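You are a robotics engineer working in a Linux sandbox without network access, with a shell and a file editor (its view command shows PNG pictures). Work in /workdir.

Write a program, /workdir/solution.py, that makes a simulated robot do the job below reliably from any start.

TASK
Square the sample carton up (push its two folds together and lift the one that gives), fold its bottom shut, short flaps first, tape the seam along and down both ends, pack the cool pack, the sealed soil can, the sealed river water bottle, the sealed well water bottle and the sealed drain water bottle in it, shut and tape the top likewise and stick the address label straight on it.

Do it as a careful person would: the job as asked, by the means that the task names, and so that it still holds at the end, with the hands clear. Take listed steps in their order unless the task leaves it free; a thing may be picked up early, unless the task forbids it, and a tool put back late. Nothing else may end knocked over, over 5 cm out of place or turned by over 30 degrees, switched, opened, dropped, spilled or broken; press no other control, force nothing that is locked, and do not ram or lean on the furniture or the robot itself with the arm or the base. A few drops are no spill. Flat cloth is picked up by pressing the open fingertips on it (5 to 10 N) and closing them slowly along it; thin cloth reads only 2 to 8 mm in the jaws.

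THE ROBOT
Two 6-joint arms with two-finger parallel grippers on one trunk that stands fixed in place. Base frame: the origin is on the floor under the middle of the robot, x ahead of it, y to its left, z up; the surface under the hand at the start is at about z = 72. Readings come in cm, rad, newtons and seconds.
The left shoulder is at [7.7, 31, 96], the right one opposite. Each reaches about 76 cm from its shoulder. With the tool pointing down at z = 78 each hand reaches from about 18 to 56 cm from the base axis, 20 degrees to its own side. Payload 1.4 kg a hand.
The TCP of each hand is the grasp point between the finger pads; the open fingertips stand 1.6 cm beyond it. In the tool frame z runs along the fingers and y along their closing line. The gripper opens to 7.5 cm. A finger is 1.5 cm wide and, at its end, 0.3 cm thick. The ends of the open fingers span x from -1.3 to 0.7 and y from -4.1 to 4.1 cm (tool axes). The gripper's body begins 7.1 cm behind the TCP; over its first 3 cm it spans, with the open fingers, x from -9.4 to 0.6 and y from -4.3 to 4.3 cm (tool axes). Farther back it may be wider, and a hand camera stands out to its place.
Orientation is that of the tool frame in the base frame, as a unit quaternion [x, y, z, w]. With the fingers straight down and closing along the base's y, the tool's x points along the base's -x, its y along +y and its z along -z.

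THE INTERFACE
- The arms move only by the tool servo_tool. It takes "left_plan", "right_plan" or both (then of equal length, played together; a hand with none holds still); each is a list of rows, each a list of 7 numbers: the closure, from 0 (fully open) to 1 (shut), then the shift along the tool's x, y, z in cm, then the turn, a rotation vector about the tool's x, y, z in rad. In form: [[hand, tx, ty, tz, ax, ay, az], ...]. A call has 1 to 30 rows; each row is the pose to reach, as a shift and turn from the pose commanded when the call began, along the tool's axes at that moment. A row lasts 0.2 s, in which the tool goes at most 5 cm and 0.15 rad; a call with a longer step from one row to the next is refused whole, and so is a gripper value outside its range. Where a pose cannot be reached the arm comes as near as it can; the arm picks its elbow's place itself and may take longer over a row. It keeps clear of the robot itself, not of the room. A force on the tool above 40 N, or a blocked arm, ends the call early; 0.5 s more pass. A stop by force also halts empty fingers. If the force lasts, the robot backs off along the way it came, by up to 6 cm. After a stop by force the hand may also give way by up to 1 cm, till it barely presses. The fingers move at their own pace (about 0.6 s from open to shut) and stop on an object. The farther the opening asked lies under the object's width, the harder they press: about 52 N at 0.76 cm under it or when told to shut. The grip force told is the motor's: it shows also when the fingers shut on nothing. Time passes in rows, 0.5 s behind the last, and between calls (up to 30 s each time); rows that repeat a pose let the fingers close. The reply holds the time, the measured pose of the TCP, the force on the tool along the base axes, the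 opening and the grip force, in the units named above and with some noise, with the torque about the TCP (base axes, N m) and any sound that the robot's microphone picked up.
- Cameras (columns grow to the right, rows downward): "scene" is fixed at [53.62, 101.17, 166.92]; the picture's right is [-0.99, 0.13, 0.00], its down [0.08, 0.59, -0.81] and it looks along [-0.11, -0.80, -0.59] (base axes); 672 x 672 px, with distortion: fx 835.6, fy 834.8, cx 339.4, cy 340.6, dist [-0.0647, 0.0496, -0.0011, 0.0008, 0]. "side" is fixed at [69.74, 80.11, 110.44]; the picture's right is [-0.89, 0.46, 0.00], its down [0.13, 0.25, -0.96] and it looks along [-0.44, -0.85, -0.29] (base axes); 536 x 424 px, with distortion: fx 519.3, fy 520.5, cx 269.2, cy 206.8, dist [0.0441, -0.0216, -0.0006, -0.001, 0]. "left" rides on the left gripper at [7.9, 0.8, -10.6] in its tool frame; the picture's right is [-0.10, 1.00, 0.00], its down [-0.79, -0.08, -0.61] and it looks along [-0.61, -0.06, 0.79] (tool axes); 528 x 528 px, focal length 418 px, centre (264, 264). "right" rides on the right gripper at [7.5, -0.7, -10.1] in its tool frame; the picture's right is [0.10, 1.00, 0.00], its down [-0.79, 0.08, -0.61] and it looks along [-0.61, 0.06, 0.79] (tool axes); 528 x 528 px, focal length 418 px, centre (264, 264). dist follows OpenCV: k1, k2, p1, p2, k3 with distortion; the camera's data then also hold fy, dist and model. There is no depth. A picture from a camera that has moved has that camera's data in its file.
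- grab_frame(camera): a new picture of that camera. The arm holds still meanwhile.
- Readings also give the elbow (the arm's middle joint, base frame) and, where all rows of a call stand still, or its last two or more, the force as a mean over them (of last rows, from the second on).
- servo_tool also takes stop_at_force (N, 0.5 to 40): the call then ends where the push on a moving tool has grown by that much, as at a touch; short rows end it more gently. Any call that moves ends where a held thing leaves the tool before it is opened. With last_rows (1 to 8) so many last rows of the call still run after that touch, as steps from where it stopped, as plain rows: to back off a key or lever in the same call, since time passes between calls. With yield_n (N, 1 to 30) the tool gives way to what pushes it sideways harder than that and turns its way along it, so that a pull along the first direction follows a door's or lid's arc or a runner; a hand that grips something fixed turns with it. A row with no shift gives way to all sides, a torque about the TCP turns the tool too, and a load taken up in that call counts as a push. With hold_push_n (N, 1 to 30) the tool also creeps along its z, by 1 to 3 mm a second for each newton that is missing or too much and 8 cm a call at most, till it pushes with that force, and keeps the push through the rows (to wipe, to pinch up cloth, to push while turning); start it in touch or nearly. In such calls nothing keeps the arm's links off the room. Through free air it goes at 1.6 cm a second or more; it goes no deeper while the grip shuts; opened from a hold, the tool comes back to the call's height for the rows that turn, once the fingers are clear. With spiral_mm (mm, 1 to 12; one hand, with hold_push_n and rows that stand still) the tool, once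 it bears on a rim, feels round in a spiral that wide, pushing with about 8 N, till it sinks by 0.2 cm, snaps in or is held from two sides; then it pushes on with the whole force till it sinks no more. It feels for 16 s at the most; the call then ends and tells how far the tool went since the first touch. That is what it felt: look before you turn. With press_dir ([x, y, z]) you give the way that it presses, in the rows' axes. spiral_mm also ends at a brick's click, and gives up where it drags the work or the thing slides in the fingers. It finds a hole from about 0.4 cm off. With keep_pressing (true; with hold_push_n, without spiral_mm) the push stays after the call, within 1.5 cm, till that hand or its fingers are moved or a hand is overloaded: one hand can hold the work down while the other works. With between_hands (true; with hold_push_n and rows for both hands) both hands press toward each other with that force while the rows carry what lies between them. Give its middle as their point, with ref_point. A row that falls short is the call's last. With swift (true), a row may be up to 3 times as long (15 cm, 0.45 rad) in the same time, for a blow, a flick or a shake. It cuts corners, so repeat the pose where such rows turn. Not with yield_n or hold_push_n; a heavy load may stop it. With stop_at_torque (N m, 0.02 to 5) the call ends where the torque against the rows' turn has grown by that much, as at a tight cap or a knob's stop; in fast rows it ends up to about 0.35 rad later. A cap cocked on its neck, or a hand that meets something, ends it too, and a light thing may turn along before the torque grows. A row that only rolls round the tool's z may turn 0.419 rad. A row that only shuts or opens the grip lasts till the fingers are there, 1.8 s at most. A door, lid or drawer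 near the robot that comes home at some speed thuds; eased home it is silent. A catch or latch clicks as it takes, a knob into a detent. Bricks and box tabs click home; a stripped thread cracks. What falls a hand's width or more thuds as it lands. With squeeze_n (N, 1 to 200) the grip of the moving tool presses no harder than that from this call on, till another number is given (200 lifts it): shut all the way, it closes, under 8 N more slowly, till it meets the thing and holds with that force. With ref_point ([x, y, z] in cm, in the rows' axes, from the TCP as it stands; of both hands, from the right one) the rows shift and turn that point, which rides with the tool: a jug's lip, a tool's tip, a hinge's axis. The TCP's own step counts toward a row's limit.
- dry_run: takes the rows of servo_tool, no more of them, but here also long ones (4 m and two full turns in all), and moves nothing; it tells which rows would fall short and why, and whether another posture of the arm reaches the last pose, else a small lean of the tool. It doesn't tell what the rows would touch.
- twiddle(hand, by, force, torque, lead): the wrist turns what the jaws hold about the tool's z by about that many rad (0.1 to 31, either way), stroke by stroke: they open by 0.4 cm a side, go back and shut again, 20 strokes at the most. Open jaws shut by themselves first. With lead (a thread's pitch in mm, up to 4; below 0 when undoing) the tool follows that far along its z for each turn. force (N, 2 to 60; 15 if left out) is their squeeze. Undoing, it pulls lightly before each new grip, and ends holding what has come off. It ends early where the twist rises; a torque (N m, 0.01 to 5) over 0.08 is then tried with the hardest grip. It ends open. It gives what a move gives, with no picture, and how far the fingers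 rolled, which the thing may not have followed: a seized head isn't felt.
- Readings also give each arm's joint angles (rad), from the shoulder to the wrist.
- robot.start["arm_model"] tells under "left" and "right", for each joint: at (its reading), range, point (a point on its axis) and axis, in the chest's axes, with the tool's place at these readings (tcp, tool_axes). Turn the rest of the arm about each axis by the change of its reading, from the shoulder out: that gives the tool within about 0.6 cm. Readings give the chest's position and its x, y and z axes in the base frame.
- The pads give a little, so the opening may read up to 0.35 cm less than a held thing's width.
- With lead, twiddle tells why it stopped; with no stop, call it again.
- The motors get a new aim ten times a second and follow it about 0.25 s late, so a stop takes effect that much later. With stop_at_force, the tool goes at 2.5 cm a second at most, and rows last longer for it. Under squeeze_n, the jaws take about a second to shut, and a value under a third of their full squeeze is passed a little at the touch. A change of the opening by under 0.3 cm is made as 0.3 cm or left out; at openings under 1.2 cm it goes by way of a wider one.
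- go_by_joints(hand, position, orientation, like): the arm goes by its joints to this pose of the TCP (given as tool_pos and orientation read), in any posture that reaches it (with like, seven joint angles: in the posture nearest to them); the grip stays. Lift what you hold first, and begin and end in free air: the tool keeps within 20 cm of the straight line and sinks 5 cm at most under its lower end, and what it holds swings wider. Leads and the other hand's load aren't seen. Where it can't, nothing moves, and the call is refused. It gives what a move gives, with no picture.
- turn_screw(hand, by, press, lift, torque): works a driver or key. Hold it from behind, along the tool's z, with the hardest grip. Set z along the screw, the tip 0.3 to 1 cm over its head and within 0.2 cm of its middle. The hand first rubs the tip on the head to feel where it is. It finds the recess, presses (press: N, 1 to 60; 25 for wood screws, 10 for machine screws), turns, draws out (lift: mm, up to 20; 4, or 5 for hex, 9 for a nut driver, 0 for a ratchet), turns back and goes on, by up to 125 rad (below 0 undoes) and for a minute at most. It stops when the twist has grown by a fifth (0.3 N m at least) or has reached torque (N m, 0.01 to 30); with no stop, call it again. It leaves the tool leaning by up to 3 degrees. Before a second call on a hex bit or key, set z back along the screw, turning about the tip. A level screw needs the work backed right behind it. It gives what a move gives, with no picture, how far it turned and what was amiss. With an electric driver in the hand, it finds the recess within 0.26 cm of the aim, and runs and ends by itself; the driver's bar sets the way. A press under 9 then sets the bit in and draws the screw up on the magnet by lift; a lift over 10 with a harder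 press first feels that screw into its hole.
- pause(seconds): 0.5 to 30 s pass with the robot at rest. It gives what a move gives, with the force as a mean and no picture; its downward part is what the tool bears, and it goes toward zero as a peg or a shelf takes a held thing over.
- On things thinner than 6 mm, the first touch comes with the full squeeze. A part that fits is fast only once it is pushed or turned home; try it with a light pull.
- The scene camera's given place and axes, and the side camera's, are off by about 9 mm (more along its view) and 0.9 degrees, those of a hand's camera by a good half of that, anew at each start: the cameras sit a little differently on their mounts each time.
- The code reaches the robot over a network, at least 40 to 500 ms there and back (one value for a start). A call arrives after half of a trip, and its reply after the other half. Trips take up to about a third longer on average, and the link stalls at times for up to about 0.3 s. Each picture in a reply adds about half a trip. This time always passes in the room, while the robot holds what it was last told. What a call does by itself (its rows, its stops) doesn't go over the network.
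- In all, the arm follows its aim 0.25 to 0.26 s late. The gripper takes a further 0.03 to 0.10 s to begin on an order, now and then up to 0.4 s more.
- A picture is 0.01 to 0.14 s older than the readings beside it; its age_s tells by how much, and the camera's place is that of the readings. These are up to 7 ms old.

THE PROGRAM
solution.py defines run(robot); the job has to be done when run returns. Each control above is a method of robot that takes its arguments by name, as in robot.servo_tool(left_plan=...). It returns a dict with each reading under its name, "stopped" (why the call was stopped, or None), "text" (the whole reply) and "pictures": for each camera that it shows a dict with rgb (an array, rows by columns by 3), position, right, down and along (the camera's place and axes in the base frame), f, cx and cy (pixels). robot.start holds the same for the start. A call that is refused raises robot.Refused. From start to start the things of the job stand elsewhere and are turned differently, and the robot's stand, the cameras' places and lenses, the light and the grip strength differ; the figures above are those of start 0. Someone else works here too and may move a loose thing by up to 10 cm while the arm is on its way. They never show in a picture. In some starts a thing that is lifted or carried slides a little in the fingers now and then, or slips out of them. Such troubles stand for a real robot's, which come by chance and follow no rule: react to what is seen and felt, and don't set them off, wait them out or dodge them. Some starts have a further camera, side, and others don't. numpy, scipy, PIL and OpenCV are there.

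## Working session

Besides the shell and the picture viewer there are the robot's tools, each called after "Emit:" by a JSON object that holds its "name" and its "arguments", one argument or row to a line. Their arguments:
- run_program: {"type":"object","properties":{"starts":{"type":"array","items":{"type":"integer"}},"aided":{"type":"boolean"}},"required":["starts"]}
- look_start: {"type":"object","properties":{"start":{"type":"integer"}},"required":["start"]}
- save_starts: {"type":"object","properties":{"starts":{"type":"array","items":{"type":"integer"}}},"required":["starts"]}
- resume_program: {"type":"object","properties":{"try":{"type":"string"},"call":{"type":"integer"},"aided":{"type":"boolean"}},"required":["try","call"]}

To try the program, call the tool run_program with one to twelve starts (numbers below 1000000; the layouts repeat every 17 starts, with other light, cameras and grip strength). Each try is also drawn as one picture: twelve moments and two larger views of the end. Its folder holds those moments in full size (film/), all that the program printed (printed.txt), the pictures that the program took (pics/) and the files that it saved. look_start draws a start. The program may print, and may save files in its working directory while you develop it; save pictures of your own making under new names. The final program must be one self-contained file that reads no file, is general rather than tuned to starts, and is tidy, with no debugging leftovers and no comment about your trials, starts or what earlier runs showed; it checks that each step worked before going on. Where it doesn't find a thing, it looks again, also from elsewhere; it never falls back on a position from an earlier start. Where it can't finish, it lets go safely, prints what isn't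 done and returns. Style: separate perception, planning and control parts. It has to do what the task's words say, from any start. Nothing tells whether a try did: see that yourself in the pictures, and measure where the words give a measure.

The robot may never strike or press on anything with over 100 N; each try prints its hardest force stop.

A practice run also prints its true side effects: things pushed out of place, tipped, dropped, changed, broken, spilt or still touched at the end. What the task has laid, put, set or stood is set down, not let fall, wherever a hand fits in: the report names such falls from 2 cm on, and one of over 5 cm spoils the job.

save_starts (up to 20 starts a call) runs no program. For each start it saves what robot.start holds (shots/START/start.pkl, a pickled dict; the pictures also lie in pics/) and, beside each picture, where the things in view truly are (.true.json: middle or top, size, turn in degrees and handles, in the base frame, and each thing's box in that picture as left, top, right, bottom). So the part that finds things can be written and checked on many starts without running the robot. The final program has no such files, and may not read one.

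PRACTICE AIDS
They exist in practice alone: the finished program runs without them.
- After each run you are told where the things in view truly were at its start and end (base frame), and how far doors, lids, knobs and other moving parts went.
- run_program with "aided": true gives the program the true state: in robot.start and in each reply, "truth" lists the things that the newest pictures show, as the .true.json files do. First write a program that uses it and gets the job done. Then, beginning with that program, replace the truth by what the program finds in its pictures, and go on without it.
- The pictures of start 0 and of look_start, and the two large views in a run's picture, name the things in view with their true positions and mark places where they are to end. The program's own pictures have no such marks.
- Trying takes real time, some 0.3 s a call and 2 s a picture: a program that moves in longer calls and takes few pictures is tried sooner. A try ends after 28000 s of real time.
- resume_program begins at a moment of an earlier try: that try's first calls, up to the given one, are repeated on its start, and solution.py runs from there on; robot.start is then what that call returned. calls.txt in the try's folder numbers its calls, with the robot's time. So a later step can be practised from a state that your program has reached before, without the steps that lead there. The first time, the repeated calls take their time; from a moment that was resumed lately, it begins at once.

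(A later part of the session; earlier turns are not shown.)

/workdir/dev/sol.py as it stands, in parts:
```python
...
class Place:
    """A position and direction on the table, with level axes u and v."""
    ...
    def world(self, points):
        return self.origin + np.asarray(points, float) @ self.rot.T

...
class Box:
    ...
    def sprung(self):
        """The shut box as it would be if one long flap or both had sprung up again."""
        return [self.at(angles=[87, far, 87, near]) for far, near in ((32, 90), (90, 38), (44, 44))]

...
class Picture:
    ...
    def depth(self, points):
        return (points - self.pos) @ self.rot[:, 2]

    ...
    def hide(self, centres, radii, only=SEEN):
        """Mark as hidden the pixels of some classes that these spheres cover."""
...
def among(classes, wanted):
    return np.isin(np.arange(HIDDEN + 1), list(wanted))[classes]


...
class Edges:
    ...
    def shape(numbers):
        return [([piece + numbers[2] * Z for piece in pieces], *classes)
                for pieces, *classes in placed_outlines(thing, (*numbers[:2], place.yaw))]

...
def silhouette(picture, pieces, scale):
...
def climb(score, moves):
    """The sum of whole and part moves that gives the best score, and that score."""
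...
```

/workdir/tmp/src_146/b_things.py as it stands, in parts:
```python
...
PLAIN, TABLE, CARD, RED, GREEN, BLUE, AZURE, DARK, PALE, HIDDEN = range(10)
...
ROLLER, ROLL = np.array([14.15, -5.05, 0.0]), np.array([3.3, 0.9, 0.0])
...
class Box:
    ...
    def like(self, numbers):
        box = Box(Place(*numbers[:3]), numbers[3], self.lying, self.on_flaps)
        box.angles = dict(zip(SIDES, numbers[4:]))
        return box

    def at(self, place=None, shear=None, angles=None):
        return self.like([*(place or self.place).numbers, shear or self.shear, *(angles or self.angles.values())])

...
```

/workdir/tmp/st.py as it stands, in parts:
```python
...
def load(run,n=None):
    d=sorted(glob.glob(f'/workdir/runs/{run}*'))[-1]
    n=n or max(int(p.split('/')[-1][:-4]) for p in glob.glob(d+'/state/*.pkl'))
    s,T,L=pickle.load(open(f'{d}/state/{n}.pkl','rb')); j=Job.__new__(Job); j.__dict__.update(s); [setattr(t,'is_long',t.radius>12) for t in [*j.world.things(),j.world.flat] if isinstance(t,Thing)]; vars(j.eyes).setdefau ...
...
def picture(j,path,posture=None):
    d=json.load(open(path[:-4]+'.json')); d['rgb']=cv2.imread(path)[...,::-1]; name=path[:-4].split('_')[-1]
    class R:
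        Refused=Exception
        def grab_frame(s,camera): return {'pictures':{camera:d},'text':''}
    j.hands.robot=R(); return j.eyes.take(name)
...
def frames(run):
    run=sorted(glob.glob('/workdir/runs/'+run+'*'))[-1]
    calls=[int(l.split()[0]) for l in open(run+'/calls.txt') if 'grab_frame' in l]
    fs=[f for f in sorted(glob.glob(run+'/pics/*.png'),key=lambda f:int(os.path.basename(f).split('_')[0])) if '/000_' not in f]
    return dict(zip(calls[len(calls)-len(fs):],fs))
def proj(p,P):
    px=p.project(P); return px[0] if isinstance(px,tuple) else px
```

```bash
cd /workdir; awk '/checkpoint .* 8 turn/,/checkpoint .* 9 pack/' runs/146_start124/log.txt | cut -c1-170 | grep -vE "park|descend" | sed -n 1,75p; echo; awk '/checkpoint .* 8 turn/,/checkpoint .* 9 pack/' runs/146_start128/log.txt | cut -c1-170 | grep -vE "park|descend" | awk '/carry drain/{p=1} p' 
```

```text
== checkpoint 435 8 turn the box over  cpu=3 t=997
carry cool pack right 72 -3.1999999999999997 20 [ 28. -34.  72.] 80 1.1 False
#438 take_item:2738 R 56,-32,82 e-0.1,0.1,0.2 a0 g7.0 
#442 take_item:2759 R 57,-31,73 e0.1,-0.0,0.2 a0 g5.1 
#443 take_item:2763 R 57,-31,82 e-0.2,-0.0,-0.7 a1 g5.1 
#444 set_item:2772 R 27,-37,82 e0.0,-0.1,-0.0 a0 g5.1 
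#445 set_item:2773 R 27,-37,74 e-0.1,-0.1,0.1 a0 g5.1 
#446 set_item:2779 R 27,-37,72 e-0.1,-0.0,0.6 a0 g5.1 
#447 set_item:2784 R 27,-37,73 e-0.1,-0.0,0.2 a0 g5.1 
#448 set_item:2785 R 27,-37,73 e-0.2,0.0,0.2 a0 g7.0 
#449 set_item:2787 R 27,-39,82 e0.1,0.2,0.0 a1 g7.0 
carry cool pack right 90 0.0 260 [ 39.7 -12.9  72.9] 119.98922770029381 1.7 True
#451 take_item:2738 R 28,-34,82 e-0.1,-0.1,-0.2 a0 g7.0 
#452 take_item:2738 R 28,-34,82 e-0.1,-0.1,-0.2 a1 g7.0 
#456 take_item:2759 R 28,-34,73 e-0.3,-0.1,-0.2 a0 g5.1 
#457 take_item:2763 R 28,-34,82 e-0.1,-0.2,-0.0 a0 g5.1 
#458 set_item:2772 R 37,-30,94 e-0.1,0.1,-0.1 a0 g5.1 
#459 set_item:2772 R 40,-13,93 e-0.2,0.1,-0.0 a0 g5.1 
#460 set_item:2773 R 40,-13,75 e-0.2,0.3,0.0 a1 g5.1 
#461 set_item:2779 R 40,-13,74 e-0.2,0.3,0.1 a1 g5.1 
#462 set_item:2784 R 40,-13,74 e-0.1,0.2,0.1 a1 g5.1 
#463 set_item:2785 R 40,-13,74 e-0.1,0.3,0.1 a1 g6.3 
#464 set_item:2787 R 40,-13,93 e0.0,0.2,-0.2 a1 g6.3 
carry soil can left 64 0.0 0 [36. 10. 72.] 280 1.8 False
#467 take_item:2738 L 58,18,82 e-0.0,-0.1,0.3 a1 g7.2 
#474 take_item:2759 L 60,18,73 e0.4,0.2,0.1 a1 g5.2 
#475 take_item:2763 L 60,18,82 e0.1,0.3,-0.7 a1 g5.2 
#476 set_item:2772 L 36,10,82 e-0.0,0.1,-0.1 a0 g5.2 
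#477 set_item:2773 L 36,10,74 e-0.1,0.0,0.1 a0 g5.2 
#478 set_item:2779 L 36,10,73 e-0.1,0.0,0.5 a0 g5.2 
#479 set_item:2784 L 36,10,73 e-0.2,0.0,0.2 a0 g5.2 
#480 set_item:2785 L 36,10,73 e-0.2,0.0,0.2 a1 g7.2 
#481 set_item:2787 L 36,12,82 e0.0,0.0,-0.0 a0 g7.2 
carry soil can right 90 0.0 160 [ 39.3 -13.1  75.2] -60.0107722997062 1.8 True
#484 take_item:2738 R 45,-5,98 e-0.1,0.1,0.2 a1 g7.1 
#485 take_item:2738 R 36,10,82 e0.0,0.1,0.1 a0 g7.1 
#489 take_item:2759 R 36,10,73 e-0.1,-0.1,0.2 a0 g5.2 
#490 take_item:2763 R 36,10,82 e-0.0,-0.2,-0.5 a1 g5.2 
#491 set_item:2772 R 41,-6,99 e0.0,-0.0,-0.3 a0 g5.2 
#492 set_item:2772 R 39,-13,95 e-0.1,-0.2,-0.3 a1 g5.2 
#493 set_item:2773 R 39,-13,77 e0.1,-0.1,0.1 a1 g5.2 
#494 set_item:2779 R 39,-13,76 e0.1,-0.2,0.0 a1 g5.2 
#495 set_item:2784 R 39,-13,76 e-0.1,-0.3,-0.2 a1 g5.2 
#496 set_item:2785 R 39,-13,76 e-0.1,-0.3,-0.2 a1 g6.5 
#497 set_item:2787 R 39,-13,95 e0.1,-0.2,-0.4 a1 g6.5 
carry river water bottle right 48 0.0 20 [48.  8. 72.] 340 0.6 False
#499 take_item:2738 R 67,-21,81 e-0.2,-0.1,-0.0 a0 g5.7 
#505 take_item:2759 R 70,-20,73 e0.1,0.1,0.4 a0 g3.7 
#506 take_item:2763 R 70,-20,82 e-0.2,-0.0,-1.1 a1 g3.7 
#507 set_item:2772 R 48,8,82 e-0.4,-0.2,-0.3 a1 g3.7 
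#508 set_item:2772 R 48,8,82 e-0.5,-0.2,-0.3 a1 g3.7 
#509 set_item:2772 R 48,8,82 e-0.1,0.2,0.1 a0 g3.7 
#510 set_item:2773 R 48,8,74 e0.1,0.6,0.6 a1 g3.7 
#511 set_item:2774 R 48,8,74 e0.2,-0.4,-0.5 a1 g3.7 
#512 set_item:2779 R 48,8,73 e0.6,-0.1,1.1 a1 g3.7 
#513 set_item:2784 R 48,8,73 e0.5,-0.1,0.8 a1 g3.7 
#514 set_item:2785 R 48,8,73 e0.5,-0.2,0.7 a1 g5.7 
#515 set_item:2787 R 45,9,81 e-0.0,-0.3,-0.9 a1 g5.7 
carry river water bottle left 72 0.0 340 [40.5 -6.  74.5] -60.0107722997062 0.7 True
#519 take_item:2738 L 47,8,82 e0.0,0.1,0.2 a0 g5.7 
#525 take_item:2759 L 49,8,73 e0.1,0.2,0.1 a0 g3.8 
#526 take_item:2763 L 49,8,82 e0.0,0.2,-0.4 a1 g3.8 
#527 set_item:2772 L 40,-7,94 e-0.1,0.0,0.1 a1 g3.8 
#528 set_item:2773 L 40,-6,77 e0.5,-0.3,1.8 a1 g3.8 
#529 set_item:2774 L 40,-6,77 e0.6,-0.5,1.7 a2 g3.8 
#530 set_item:2779 L 40,-6,75 e0.9,-0.8,2.9 a3 g3.8 
#531 set_item:2784 L 40,-6,75 e1.0,-0.8,3.0 a3 g3.8 
#532 set_item:2785 L 40,-6,75 e1.0,-0.8,3.0 a3 g5.0 
#533 set_item:2787 L 40,-7,94 e-0.0,-0.1,-1.8 a1 g5.0 
carry well water bottle right 110 0.0 100 [34.4 -5.3 72.7] -60.0107722997062 1.5 True
#536 take_item:2738 R 51,-41,91 e0.0,0.1,0.2 a0 g4.8 
#537 take_item:2738 R 54,-39,86 e0.2,0.0,0.0 a0 g4.8 
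#541 take_item:2759 R 53,-40,78 e-0.0,-0.2,0.0 a0 g2.9 
#542 take_item:2763 R 53,-40,87 e0.1,-0.2,-0.5 a1 g2.9 
#543 set_item:2772 R 50,-20,99 e0.1,0.1,-0.1 a0 g2.9 

carry drain water bottle left 90 0.0 0 [30. 14. 72.] 0 2.2 False
#444 take_item:2738 L 31,45,87 e0.1,0.3,0.1 a0 g4.8 
#448 take_item:2759 L 31,45,78 e-0.1,0.1,-0.0 a1 g3.0 
#449 take_item:2763 L 31,45,87 e0.1,0.2,0.1 a0 g0.0 STOP stopped in row 7 (left hand): the held thing left the tool; the commanded pose is now the 
Trying again: stopped in row 7 (left hand): the held thing left the tool; the commanded pose is now the measured one
#450 regain:2800 L 31,45,87 e0.0,-0.0,0.0 a0 g4.8 
#451 regain:2801 L 31,45,87 e0.0,0.0,0.0 a0 g4.8 
#453 look_at:2565 L 31,45,88 e0.0,-0.0,-0.1 a0 g7.5 
#454 anchor left [-0.1 -0.1 -0.1] None 
   find drain water bottle [32.3 29.6 -0. ] err [ 0.3 -9.4  0. ] [0.86, 1.0]
carry drain water bottle left 90 0.0 0 [28. 12. 72.] 0 2.2 False
#457 take_item:2738 L 32,30,87 e-0.1,-0.1,-0.0 a0 g4.8 
Trying again: the drain water bottle is not where it was
#461 regain:2800 L 32,30,87 e-0.1,-0.1,-0.0 a0 g4.8 
#462 regain:2801 L 32,30,87 e-0.1,-0.1,-0.0 a0 g4.8 
#464 look_at:2565 L 31,29,88 e-0.2,-0.1,-0.2 a0 g7.5 
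   find drain water bottle [ 31.6  38.4 -88.1] err [ -0.4  -0.6 -92.1] [0.99, 0.74]
carry drain water bottle left 90 0.0 -88 [30. 16. 72.] 40 0.3 False
#467 take_item:2738 L 32,39,82 e-0.1,-0.0,0.0 a0 g5.7 
#471 take_item:2759 L 32,38,73 e-0.3,-0.0,-0.1 a1 g3.8 
#472 take_item:2763 L 32,38,82 e0.0,0.0,-0.2 a1 g3.8 
#473 set_item:2772 L 29,23,82 e-0.0,-0.2,0.1 a1 g3.8 
#474 set_item:2772 L 30,16,82 e-0.1,-0.1,0.1 a1 g3.8 
#475 set_item:2773 L 30,16,74 e-0.4,-0.3,0.0 a1 g3.8 
#476 set_item:2779 L 30,16,72 e-0.4,-0.4,0.7 a1 g3.8 
#477 set_item:2784 L 30,16,73 e-0.4,-0.4,0.3 a1 g3.8 
#478 set_item:2785 L 30,16,73 e-0.2,-0.4,0.3 a1 g5.7 
#479 set_item:2787 L 30,16,82 e-0.2,-0.3,-0.1 a1 g5.7 
carry drain water bottle right 72 0.0 40 [43.6 -8.3 74.5] -58.60934222420104 0.1 True
#482 take_item:2738 R 29,15,82 e0.0,-0.3,-0.1 a0 g5.7 
#486 take_item:2759 R 29,15,73 e0.1,0.2,0.2 a1 g3.8 
#487 take_item:2763 R 29,15,82 e0.0,-0.3,-0.6 a1 g3.8 
#488 set_item:2772 R 43,-10,94 e0.0,-0.1,-0.3 a0 g3.8 
#489 set_item:2773 R 43,-9,77 e1.1,1.2,2.1 a4 g3.8 
#490 set_item:2774 R 43,-9,77 e1.1,1.2,1.9 a4 g3.8 
#491 set_item:2779 R 43,-9,75 e0.8,2.2,2.7 a5 g3.8 
#492 set_item:2784 R 43,-9,75 e0.8,2.5,2.6 a6 g3.8 
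#493 set_item:2785 R 43,-9,75 e0.3,2.3,2.5 a6 g5.0 
#494 set_item:2787 R 43,-10,94 e-0.4,-0.6,-2.0 a3 g5.0 
#496 anchor right [-0.  -0.1 -0. ] None 
#498 look_at:2565 R 30,-24,108 e-0.1,0.0,0.0 a0 g7.5 
   box  [ 42.4 -15.2 -59.9  91.1   2.6   0.7  -1.7   6.8] err [-1.3 -0.8  0.1 -0.6  2.2  1.3 -0.7  5.8] 1.02
   off leafl[-1.4 -1.4 -1.2] tape [-1.7 -0.5  0.4]
== checkpoint 499 9 pack the samples  cpu=27 t=1291
```

```bash
cd /workdir; cat src/h_items.py; cd dev; ./show Bottle | cut -c1-130; grep -nE "held thing left" -B6 ../runs/146_start124/log.txt | cut -c1-150 | head -40
```

```text
# ---- carrying the items

DIPS = np.array([90, 100, 110, 80, 72, 64, 56, 48, 40, 31, 22])
HEADS = np.arange(0, 360, 20)
GRIP_SLACK = 1.8                         # how much wider than an item the fingers open
EXTRA_CARRY = 0.6                        # the room (cm) that one more carry is worth
HOVER = 4, 5                             # how far the hand waits over an item, and back along the fingers
UPRIGHT = np.eye(3)
# In the box: u, v, height, and a lean toward the robot that keeps the wrist off the far flap.
SLOTS = {'cool pack': (0, 0.8, 0.2, 8), 'soil can': (0, 0.4, 2.5, 3)}
BOTTLE_SLOTS = {False: [(-9.2, 0, 0, 0), (9.2, 0, 0, 0), (0, -5.5, 0, 0)],                      # standing
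                True: [(-5.5, 4.9, 1.8, 20), (5.5, 4.9, 1.8, 19), (-5.5, -4.1, 1.8, -12)]}       # lying


def at_item(item, foot, head, dip, lean=UPRIGHT):
    """The open hand at an item, over this point of its foot."""
    point = foot + (item.grip_height + PAD[2]) * lean[:, 2]
    return Target.tip(point, lean @ aim(head, dip), item.width + GRIP_SLACK, PAD)


def item_load(item, grip):
    points = item.place.world(grid((-item.reach, 0, item.reach), (0,), np.linspace(0.3, 0.8, 2) * item.height))
    return Load(item.weight, in_hand(grip, points.mean(0)), as_spheres(in_hand(grip, points), item.width / 2))


def rate_grips(arms, hand, item, feet, heads, solids, work=(), able=True, lean=UPRIGHT, shift=0.0):
    """The room for a hand at an item and over it, for each foot point, heading and dip."""
    heads = np.asarray(heads, float)
    rot = lean @ aim(heads[:, None], DIPS)
    pos = np.asarray(feet)[:, None, None] + (item.grip_height + PAD[2]) * lean[:, 2] - rot @ PAD
    pos += shift * heading(heads)[:, None]
    rot, room = np.broadcast_to(rot, pos.shape + (3,)), np.where(able, 2.5, -9.0) + 0 * pos[..., 0]
    other = arms[OTHER[hand]].spheres(PARKED, FULL_GAP)[::4], RADII[::4] + 4
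    for lift, back in ((0, 0), (4, 0), (8, 0), (19, 0)) if work else ((0, 0), HOVER, (9, 0)):
        able = room > -1
        poses = pos[able] + lift * Z - back * rot[able][..., 2], rot[able], item.width + (1.2 if work else GRIP_SLACK)
        room[able] = np.minimum(room[able], ease(arms[hand], *poses, solids, other=other, work=work))
        if work:
            room[able] = np.minimum(room[able], 1 + room_at_work(*poses, work))
    return room - np.abs(DIPS - 90) / 150


class Goal:
    """Where an item may be set down: foot points, headings, and each hand's room for them at each dip."""

    def __init__(self, feet, heads, rooms, in_box=False, lean=UPRIGHT):
        self.feet, self.heads, self.rooms, self.in_box, self.lean = feet, heads, rooms, in_box, lean


def table_goal(world, arms, item, zone, near, solids=()):
    """Spots on the table that are clear of a zone, the better the nearer to a point."""
    feet = grid(np.arange(18, 74, 2), np.arange(-50, 60, 2), [TABLE_Z])
    feet, radius = feet[world.table.inset(feet) > 3], item.width / 2 + 0.4
    points = feet[:, None, None] + heading(HEADS)[:, None] * np.unique([-item.reach, 0, item.reach])[:, None]
    solids, low = [*world.solids(item), *solids], zone[zone[:, 2] - zone[:, 3] < TABLE_Z + item.height + 1.8]
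    free = (world.table.inset(points).min(-1) > radius + 1) & (clearance(points + Z, radius, solids) > 1.8)
    for index in np.flatnonzero(free.any(1)) if len(low) else ():
        free[index] &= separation(points[index, ..., :2], np.full(points.shape[2], radius), low[:, :2], low[:, 3]) > 2
    order = [index for index in norm(feet - near).argsort() if free[index].any()]
    order = order[:120:2] + order[120::6]
    feet, able = feet[order], free[order, :, None]
    stretch = np.min([norm((feet - arm.base)[:, :2]) for arm in arms.values()], 0)
    detour = (norm(feet - near) / 60 + np.maximum(0, stretch - 52) / 8)[:, None, None]
    rooms = {hand: np.min([rate_grips(arms, hand, item, feet, HEADS, solids, able=able, shift=shift)
                           for shift in {0, -item.reach}], 0) - detour for hand in HANDS}
    return Goal(feet, HEADS, rooms)


def box_goal(world, arms, item):
    """An item's slot in the box."""
    u, v, height, lean = SLOTS.get(item.name) or BOTTLE_SLOTS[item.lying][
        sum(other.lying == item.lying for other in world.packed if other in world.bottles)]
    box = world.carton
    feet = [box.place.at(u, v, BOARD * 2 + height)]
    heads = box.place.yaw + np.arange(0, 360, 180 if item.period else 15)
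    work, lean = box.panels() + [solid for other in world.packed for solid in other.solids()], turn(box.place.u, lean)
    rooms = {hand: rate_grips(arms, hand, item, feet, heads, world.solids(item, box), work, DIPS > 70, lean)
             for hand in HANDS}
    return Goal(feet, heads, rooms, True, lean)


class Carry:
    """How a hand takes an item and sets it down: at the same dip, so that the item stays upright."""

    def __init__(self, item, hand, dip, shift, pick_head, foot, set_head, lean):
        self.item, self.hand, self.dip, self.shift = item, hand, dip, shift
        self.pick_head, self.pick_yaw = pick_head, item.place.yaw
        self.foot, self.set_head, self.lean = foot, set_head, lean
        self.merit, self.final = 0.0, True

    def pick(self):
        item = self.item
        head = self.pick_head + (wrap(item.place.yaw - self.pick_yaw, item.period) if item.period else 0)
        return at_item(item, item.place.origin + self.shift * heading(head), head, self.dip)

    def setting(self):
        return at_item(self.item, self.foot + self.shift * heading(self.set_head), self.set_head, self.dip, self.lean)

    def sweep(self, arms):
        """The spheres of the arm while it takes the item."""
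        pick, arm = self.pick(), arms[self.hand]
        centres = arm.spheres(arm.solve(pick.pos + np.outer((0, 4), Z), pick.rot)[0], pick.gap).reshape(-1, 3)
        return np.c_[centres, np.resize(RADII, len(centres))]

    def blockers(self, world, arms):
        return [other for other in world.items
                if other is not self.item and room_for(self.sweep(arms), other.solids()) < 0.6]


def plan_carry(world, arms, item, goal, pinned):
    """The best single carry to a goal. Other items may have to give way first, but not the pinned ones."""
    best, fixed = None, world.solids(item, *(other for other in world.items if other not in pinned))
    takes = grid((0,), HEADS) if not item.period else grid(
        (0,) if goal.in_box else (0, -item.reach), item.place.yaw + np.array([0, 180]))
    for hand in HANDS if len(goal.feet) else ():
        sets = goal.rooms[hand].reshape(-1, len(DIPS))
        for shift, head in takes:
            at = [item.place.origin + shift * heading(head)], [head]
            bare, amid = (rate_grips(arms, hand, item, *at, solids)[0, 0] for solids in (fixed, world.solids(item)))
            for dip in np.flatnonzero(np.minimum(bare, sets.max(0)) > -0.8):
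                foot, turn_to = np.unravel_index(sets[:, dip].argmax(), goal.rooms[hand].shape[:2])
                carry = Carry(item, hand, DIPS[dip], shift, head, goal.feet[foot], goal.heads[turn_to], goal.lean)
                count = len(carry.blockers(world, arms))
                rooms = np.array([(bare if count else amid)[dip], sets[:, dip].max()])
                carry.merit = 0.8 * rooms.min() + 0.1 * rooms.sum() + shift / 12 - 1.3 * EXTRA_CARRY * count
                if not best or carry.merit > best.merit:
                    best = carry
    return best


def plan_bringing(world, arms, item, goal, pinned=(), relays=()):
    """The next carry that brings an item to a goal: at once, or to a new spot where it can be taken better."""
    if not any(np.any(rooms > -0.8) for rooms in goal.rooms.values()):
        return None
    direct, ends = plan_carry(world, arms, item, goal, pinned), {hand: goal.rooms[hand].max((0, 1)) for hand in HANDS}
    price, used = EXTRA_CARRY * (1 + len(relays)), as_spheres(np.reshape(relays, (-1, 3)))
    if direct and direct.merit > np.max(list(ends.values())) - price:
        return direct
    spots = table_goal(world, arms, item, used, (item.place.origin + world.carton.place.at(-20, -15)) / 2)
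    onward = np.max([np.minimum(spots.rooms[hand], ends[hand]) for hand in HANDS], (0, 3), initial=-9)
    onward = np.maximum(onward, np.minimum(spots.rooms[LEFT][..., 0], 0))
    onward = np.maximum(onward, np.roll(onward, len(HEADS) // 2, 1)) if item.period else onward.max(1, keepdims=True)
    spots.rooms = {hand: np.minimum(rooms, onward[..., None]) + 0.1 * (rooms - 2)
                   for hand, rooms in spots.rooms.items()}
    relay = plan_carry(world, arms, item, spots, pinned)
    if not relay or (direct and direct.merit > relay.merit - price):
        return direct
    relay.final = False
    return relay

# b_things.py
class Bottle(Item):
    """It stands and is taken by its cap; or it has fallen over, its cap along u, and is taken by its body."""
    def __init__(self, name, colour, lying=False):
        self.colour, self.lying, cap = colour, lying, drum(0, 0, 1.53, (6.15, 7.6))
        if lying:
            cap, body = (piece[:, ::-1] + [-3.8, 0, 1.95] for piece in (cap, drum(0, 0, 1.95, (0, 5))))
            pattern = [(patch((2.7, 3.5), (-0.7, 0.7), 2.0, 0.8), {colour}),
                       (patch((-3, 0.5), (-1, 1), 2.0, 1.0), {PALE, PLAIN}),
                       (np.vstack([patch((-2, 4), (v, v), 2.0) for v in (-3.6, 3.6)]), SEEN - {colour, PALE})]
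            outlines = [([cap], {colour}, {TABLE}), ([body], {PALE, PLAIN}, {TABLE})]
            super().__init__(name, pattern, outlines, ((-3.8, 3.8), (-1.95, 1.95), (0, 3.9), 0), 360, 3.9, 0.9, 0.8)
        else:
            pattern = [(ring(0, 0, (0.5, 1.0), 7.2), {colour}), (ring(0, 0, (2.9, 3.4), 7.2), SEEN - {colour})]
            outlines = [([cap], {colour}, SEEN - {colour, DARK})]
            super().__init__(name, pattern, outlines, ((0, 0), (0, 0), (0, 7.6), 1.95), 0, 3.0, 5.7, 0.8)
    def forms(self):
        other = Bottle(self.name, self.colour, not self.lying)
        other.place = self.place
        return [self, other]
82-#108 descend:817 R 44,-7,79 e-0.1,0.1,0.2 a0 g4.8 
83-#109 descend:819 R 44,-7,78 e-0.1,-0.1,0.0 a0 g4.8 
84-#110 take_item:2759 R 44,-7,78 e-0.0,-0.2,0.1 a0 g2.9 
85-#111 take_item:2763 R 44,-7,87 e0.0,-0.2,-0.3 a1 g2.9 
86-#112 set_item:2772 R 52,-42,87 e-0.1,-0.3,0.4 a1 g2.9 
87-#113 set_item:2772 R 52,-42,87 e0.3,0.0,0.1 a1 g2.9 
88:#114 set_item:2773 R 52,-42,79 e0.2,0.1,1.4 a1 g0.0 STOP stopped in row 5 (right hand): the held thing left the tool; the commanded pose is now the
89:Trying again: stopped in row 5 (right hand): the held thing left the tool; the commanded pose is now the measured one
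--
115-#145 descend:817 R 53,10,79 e0.0,-0.0,0.7 a0 g4.8 
116-#146 descend:818 R 53,10,79 e0.3,0.2,0.5 a1 g4.8 
117-#147 descend:819 R 53,10,78 e0.3,0.1,0.3 a1 g4.8 
118-#148 take_item:2755 R 53,10,78 e0.1,-0.1,0.1 a0 g4.8 
119-#149 grip_gently:786 R 53,10,78 e0.1,-0.1,0.1 a1 g3.0 
120-#150 grip_gently:788 R 53,10,78 e0.1,-0.1,0.1 a1 g2.9 
121:#151 take_item:2763 R 53,10,87 e0.1,-0.1,-0.7 a1 g0.0 STOP stopped in row 7 (right hand): the held thing left the tool; the commanded pose is now 
122:Trying again: stopped in row 7 (right hand): the held thing left the tool; the commanded pose is now the measured one
```

```bash
cd /workdir/dev; ./show find_carton hide_robot make_gun | cut -c1-140; grep -n "GUN_SPHERES =" -A3 ../src/b_things.py; cat > ../tmp/s1.py <<'EOF'
from st import *
j,T=load('146_start126',652); F=frames('146_start126'); w=j.world
def scores(pics,guesses,mask):
    if mask:
        for p in pics: p.hide(w.gun.place.world(np.array([[*ROLL[:2],3.0]])),[ROLL_R+2.0],{CARD})
    out=[]
    spread=np.array([3,3,8,2,4,4,4,4.]); middle=guesses[0].place.at(0,0,10); scale=3
    votes = [np.select([p.classes == CARD, among(p.classes, {DARK, HIDDEN})], [1.0, 0.0], -1.0)* (scale * max(10, p.depth(middle)) / p.focal[0]) ** 2 for p in pics]
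    votes = [cv2.resize(v, tuple(np.array(v.shape[::-1]) // scale), interpolation=cv2.INTER_AREA) for v in votes]
    def area(guess, steps):
        pieces = np.array(guess.like(guess.numbers + steps * spread).pieces())
        return sum((v * silhouette(p, pieces, scale)).sum() for p, v in zip(pics, votes)) - 2 * steps @ steps
    return np.array([climb(partial(area,g),np.eye(8))[1] for g in guesses])
print([k for k in F if k>660])
EOF
cd ../tmp; python3 s1.py
```

```text
# b_things.py
def make_gun():
    """The tape gun on its side; u runs from the handle to the head."""
    pattern = [(ring(*ROLL[:2], (1.5, 3.0), 5.3), {RED}), (ring(*ROLL[:2], (4.5, 4.7), 5.3), {CARD}),
               (patch((-14, -4.5), (-1.7, -1.7), 4.2, 1.0), {RED}), (ring(*ROLLER[:2], (0.5,), 5.0), DULL),
               (np.vstack([ring(*ROLLER[:2], (2.6,), 4.0)[[0, 6, 7]], ring(*ROLL[:2], (7.0,), 4.0)[1:4]]),
                {TABLE, PALE})]
    outlines = [([drum(*ROLL[:2], 3.75, (5.3,))], {RED}, {CARD}),
                ([cuboid((-15.2, -3.5), (-2.7, -0.7), (1.5, 4.3))], {RED}, {TABLE}),
                ([drum(*ROLL[:2], 5.35, (0.5, 5.3))], {CARD}, {TABLE}),
                ([drum(*ROLLER[:2], ROLLER_RADIUS, (0.4, 5.4))], DULL, {TABLE, PALE})]
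    blocks = [((-15.4, -2), (-2.8, -0.6), (0, 4.5), 0), ((3.3, 3.3), (0.9, 0.9), (0, 5.8), 5.35),
              ((8, 15.4), (-6.3, -1.5), (0, 5.6), 0)]
    return Thing('tape gun', pattern, outlines, blocks, 360)
# d_perception.py
    def hide_robot(self, picture):
        picture.hide(BEAM_BALLS, np.full(len(BEAM_BALLS), 5.0), DULL)
        for hand in HANDS:
            centres, radii = self.hands.spheres(hand)[0][:len(RADII)], RADII
            picture.hide(centres, radii + (0.7 if hand == picture.name else 2.5), DULL)
            if hand != picture.name:
                picture.hide(centres[len(HAND):], radii[len(HAND):] + 1, {PALE})
# j_worker.py
    def find_carton(self):
        """Find the carton after a setback: it may be as it was last seen, as it was to be, or in between."""
        world = self.world
        guesses = [Box(state.place, 4, lying=True) if state is world.flat else state
                   for state in (world.carton, self.last_seen)]
        world.carton, *others = guesses + [box.at(shear=40) for box in guesses if box.shear < 10]
        if not world.carton.lying and max(box.angles[FAR_SIDE] for box in guesses) > 60:
            others += world.carton.sprung()
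        box = self.find_box(15 if world.carton.on_flaps else 2, 3 if world.carton.lying else 15, or_else=others)
        if box.lying and box.shear < 9:
            world.carton = self.last_seen = world.flat
            world.flat.place = box.place
            self.find(world.flat)
162:GUN_SPHERES = np.array(
163-    [[u, -1.7, 0, 1.9] for u in (-14, -11, -8, -5)]
164-    + [[*(ROLL + 3.2 * heading(angle) + side * Z), 2.3] for angle in range(0, 360, 45) for side in (-1, 1)]
165-    + [[u, v, side, 1.5] for u, v in (ROLLER[:2], (12.8, -3.2), (10.5, -3)) for side in (-1.6, 1.6)])
[661, 662, 667, 670, 671, 680, 683, 684, 685, 687, 691, 692, 693, 698, 700, 702, 703, 717, 736, 739, 740, 741, 743, 745, 746, 753, 755, 758, 759, 760, 765, 767, 768, 777, 779, 780, 781, 783, 787, 788, 789, 794, 796, 797, 806, 808, 809, 810, 812, 815, 816, 817, 822, 824, 825, 834, 836, 837, 838, 840, 843, 844, 845, 850, 852, 853, 862, 864, 866, 867, 874, 876, 877]
```

```bash
cd /workdir/tmp; sed -i '$d' s1.py; sed -i 's/ROLL_R+2.0/7.5/' s1.py; cat >> s1.py <<'EOF'
for a,b,pl,tag in ((667,670,(37.5,-10,-59.8),'shut'),(698,700,(37.5,-10,-59.8),'shut'),(765,767,(37.6,-10,-59.8),'shut'),(794,796,(37.6,-10,-59.8),'shut'),(822,824,(38,-10,-61.5),'shut'),(850,852,(38,-10,-62),'shut'),(680,683,(37.5,-10,-59.8),'sprung')):
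    shut=w.carton.at(Place(*pl),angles=[90]*4)
    print(tag,*[scores([picture(j,F[a]),picture(j,F[b])],[shut,*shut.sprung()],m) for m in (0,1)])
p=picture(j,F[667]); print(w.gun.place.numbers)
im=cv2.imread(F[667]); ov=im.copy(); ov[p.classes==CARD]=(0,0,255); ov[p.classes==HIDDEN]=(255,0,0)
c=proj(p,w.carton.place.at(0,0,10)).astype(int); crop=lambda i:cv2.resize(i[c[1]-70:c[1]+60,c[0]-70:c[0]+60],None,fx=4,fy=4,interpolation=cv2.INTER_NEAREST)
cv2.imwrite('z.png',np.hstack([crop(im),crop(ov)]))
EOF
python3 s1.py
```

```text
shut [538.5 544.6 527.3 538.3] [534.6 533.3 523.4 525. ]
shut [644.  618.5 636.8 636.5] [635.4 599.  628.3 620.2]
shut [563.7 570.1 556.6 569.3] [558.7 555.7 551.5 553.2]
shut [600.6 600.  595.6 608.9] [589.6 577.6 585.3 586.1]
shut [598.1 602.3 595.4 607.9] [588.6 585.3 586.  587.6]
shut [531.3 534.8 521.8 532.1] [523.1 519.1 513.6 513.1]
sprung [630.7 606.4 624.7 606.8] [613.8 589.4 607.8 589.9]
[ 46.2 -35.3  39.7]
```

View /workdir/tmp/z.png

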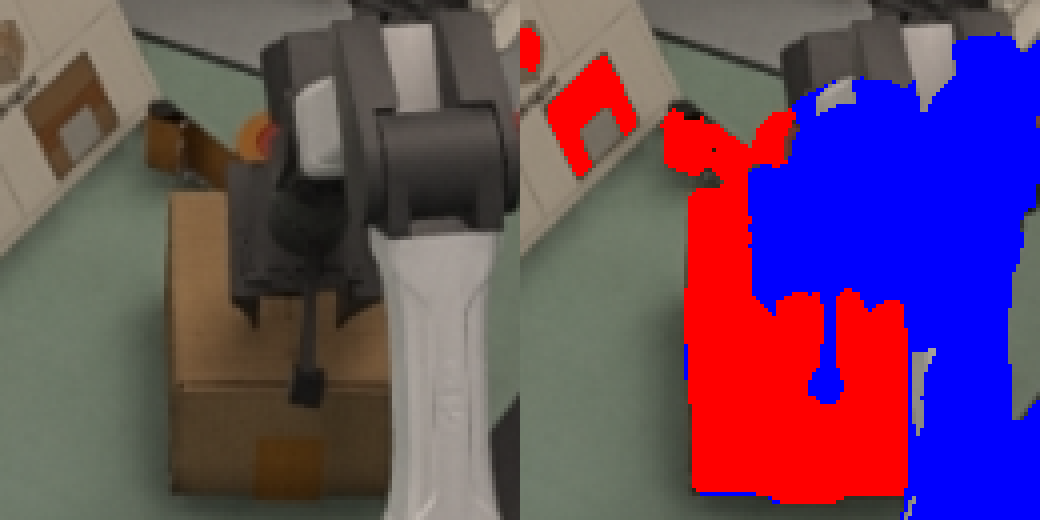

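```bash
cd /workdir/dev; grep -n "locate_box(" ../src/*.py | cut -c1-160; grep -n "fumbles" ../src/*.py | cut -c1-140; for s in 119 120 124 129 135; do echo "--- $s"; grep -B14 "Setback while trying to fold the long top" ../runs/146_start$s/log.txt | cut -c1-130 | grep -vE "park"; done
```

```text
../src/d_perception.py:384:def locate_box(guesses, pictures, spread, scale=3):
../src/j_worker.py:234:            box, quality = locate_box([world.carton, *or_else], pictures, [3, 3, 8, shear] + [flaps] * 4)
../src/j_worker.py:257:        seen, _ = locate_box([box], [self.eyes.take(name) for name in ('scene', *hands)], [3, 3, 6, 0] + [flaps] * 4)
../src/g_gun.py:65:    def readiness(self, fumbles=0):
../src/g_gun.py:68:        fumbles: how often that has failed where the gun lies.
../src/g_gun.py:71:        rooms[self.start] -= fumbles
../src/n_tape.py:12:    fumbles = 0                          # how often the gun could not be taken where it lies
../src/n_tape.py:43:        self.fumbles = 0
../src/n_tape.py:54:            if room > least + self.fumbles and (shifts or self.work or off_work([world.gun.place]) > 24):
../src/n_tape.py:57:            shift = shifts < 5 and lattice.plan_shift(lattice.readiness(self.fumbles), self.slippery)
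../src/n_tape.py:77:        self.fumbles += 1
../src/n_tape.py:79:        self.fumbles = 0
--- 119
   T [47.8, -10.6, 77.2] yaw -59 tilt 84 | Bt=66 Ft=-29 Lt=87
#582 finish_long:3127 L 32,-10,87 e0.0,-0.2,0.0 a0 g0.3 
   T [47.4, -10.8, 77.2] yaw -59 tilt 90 | Bt=39 Ft=-12 Lt=83
#583 finish_long:3128 L 32,-10,87 e-0.0,-0.1,-0.1 a0 g2.6 
   T [47.4, -10.8, 77.2] yaw -59 tilt 90 | Bt=32 Lt=81
#584 finish_long:3129 L 29,-4,87 e-0.1,0.0,-0.3 a1 g2.6 
#586 pinch_long:3110 L 40,1,88 e-0.3,0.2,-0.4 a1 g4.5 
#587 pinch_long:3111 L 43,-4,88 e0.1,0.4,-0.2 a1 g4.5 
   T [48.3, -12.6, 77.2] yaw -63 tilt 90 | Ft=-9
#588 pinch_long:3112 L 43,-4,88 e0.1,0.2,0.0 a1 g0.2 
   T [47.9, -13.1, 77.3] yaw -63 tilt 90 | Ft=1
#589 finish_long:3125 L 38,-6,85 e-0.3,2.4,-2.1 a17 g0.0 F0,0,-4 STOP stopped in row 12 (left hand): the held thing left the tool;
   T [48.1, -15.4, 77.2] yaw -66 tilt 90 | Bt=22 Bw=90 Lw=90
Setback while trying to fold the long top flaps: stopped in row 12 (left hand): the held thing left the tool; the commanded pose i
--- 120
#599 trap_shorts:3145 R 40,-5,95 e-0.1,-0.0,-0.4 a1 g0.0 
   T [46.9, -8.1, 77.2] yaw -63 tilt 90 | Bt=48 Lt=85
#600 finish_long:3125 L 34,-5,84 e0.8,0.0,1.9 a3 g0.3 F0,0,-4 
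   T [48.1, -7.4, 77.2] yaw -60 tilt 84 | Bt=66 Ft=-30 Lt=87
#601 finish_long:3127 L 32,-6,87 e0.2,-0.1,0.1 a1 g0.3 
   T [47.8, -7.5, 77.2] yaw -61 tilt 90 | Bt=38 Ft=-13 Lt=83 Rt=90
#602 finish_long:3128 L 32,-6,87 e0.1,0.0,-0.1 a1 g2.6 
   T [47.8, -7.5, 77.2] yaw -61 tilt 90 | Bt=32 Lt=81
#603 finish_long:3129 L 29,-0,87 e-0.1,0.2,-0.2 a0 g2.6 
#605 pinch_long:3110 L 40,6,88 e-0.1,0.1,-0.0 a0 g4.5 
#606 pinch_long:3111 L 43,1,88 e-0.1,0.1,-0.0 a0 g4.5 
   T [48.5, -8.2, 77.2] yaw -64 tilt 90 |
#607 pinch_long:3112 L 43,1,88 e-0.1,0.0,0.0 a0 g0.0 
Setback while trying to fold the long top flaps: a long flap is not in the fingers
--- 124
#634 trap_shorts:3145 R 38,-7,95 e-0.1,-0.3,-0.6 a2 g0.0 
   T [44.3, -9.3, 77.2] yaw -61 tilt 90 | Bt=49 Lt=87 Rt=87
#635 finish_long:3125 L 32,-7,84 e0.8,-0.2,1.7 a3 g0.3 F0,0,-4 
   T [45.4, -8.9, 77.2] yaw -59 tilt 84 | Bt=67 Ft=-35
#636 finish_long:3127 L 31,-8,87 e-0.1,-0.0,-0.1 a0 g0.2 
   T [44.9, -9.0, 77.2] yaw -60 tilt 90 | Bt=40 Ft=-15
#637 finish_long:3128 L 31,-8,87 e-0.1,-0.0,-0.1 a0 g2.6 
   T [44.9, -9.0, 77.2] yaw -60 tilt 90 | Bt=32 Lt=85 Rt=85
#638 finish_long:3129 L 28,-2,87 e-0.1,-0.0,-0.2 a0 g2.6 
#640 pinch_long:3110 L 38,4,88 e-0.0,0.0,-0.0 a0 g4.5 
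#641 pinch_long:3111 L 41,-2,88 e-0.3,0.2,-0.2 a1 g4.5 
   T [45.7, -9.9, 77.2] yaw -64 tilt 90 |
#642 pinch_long:3112 L 41,-2,88 e-0.2,0.1,-0.2 a1 g0.0 
Setback while trying to fold the long top flaps: a long flap is not in the fingers
--- 129
   T [47.6, -4.4, 77.2] yaw -50 tilt 85 | Bt=68 Ft=-38 Lt=88
#628 finish_long:3127 L 32,-6,87 e-0.0,-0.1,0.1 a0 g0.3 
   T [47.3, -4.6, 77.2] yaw -50 tilt 90 | Bt=40 Ft=-17 Lt=85
#629 finish_long:3128 L 32,-6,87 e-0.0,-0.0,0.0 a0 g2.6 
   T [47.3, -4.6, 77.2] yaw -50 tilt 90 | Bt=32
#630 finish_long:3129 L 28,-1,87 e-0.1,0.1,-0.2 a1 g2.6 
#632 pinch_long:3110 L 38,7,88 e0.0,0.1,-0.1 a0 g4.5 
#633 pinch_long:3111 L 41,2,88 e0.2,0.6,-0.1 a1 g4.5 
   T [48.6, -7.0, 77.2] yaw -56 tilt 90 | Ft=-15
#634 pinch_long:3112 L 41,2,88 e0.2,0.4,0.1 a1 g0.2 
   T [48.3, -7.8, 77.2] yaw -55 tilt 90 | Ft=-6
#635 finish_long:3125 L 38,-1,85 e-0.2,3.3,-1.4 a25 g0.0 F0,0,-4 STOP stopped in row 10 (left hand): the held thing left the tool;
   T [48.5, -8.2, 77.2] yaw -56 tilt 90 | Ft=1
Setback while trying to fold the long top flaps: stopped in row 10 (left hand): the held thing left the tool; the commanded pose i
--- 135
   T [45.6, -15.2, 77.2] yaw -61 tilt 90 | Bt=49 Lt=86 Rt=88
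#537 finish_long:3125 L 32,-13,84 e0.8,-0.2,1.9 a3 g0.3 F0,0,-4 
   T [46.8, -15.0, 77.2] yaw -59 tilt 83 | Bt=66 Ft=-34 Lt=88
#538 finish_long:3127 L 31,-14,87 e-0.0,-0.2,-0.0 a1 g0.2 
   T [46.1, -15.3, 77.2] yaw -60 tilt 90 | Bt=40 Ft=-14 Lt=85
#539 finish_long:3128 L 31,-14,87 e-0.2,-0.0,-0.2 a0 g2.5 
   T [46.1, -15.3, 77.2] yaw -60 tilt 90 | Bt=32
#540 finish_long:3129 L 27,-8,87 e-0.0,0.2,-0.3 a0 g2.5 
   T [46.1, -15.3, 77.2] yaw -60 tilt 90 | Lt=83
#542 pinch_long:3110 L 38,-3,88 e-0.0,0.2,-0.3 a0 g4.4 
#543 pinch_long:3111 L 41,-8,88 e-0.3,-0.0,-0.1 a0 g4.4 
   T [47.0, -16.3, 77.2] yaw -64 tilt 90 |
#544 pinch_long:3112 L 41,-8,88 e-0.3,-0.0,-0.1 a0 g0.0 
Setback while trying to fold the long top flaps: a long flap is not in the fingers
```

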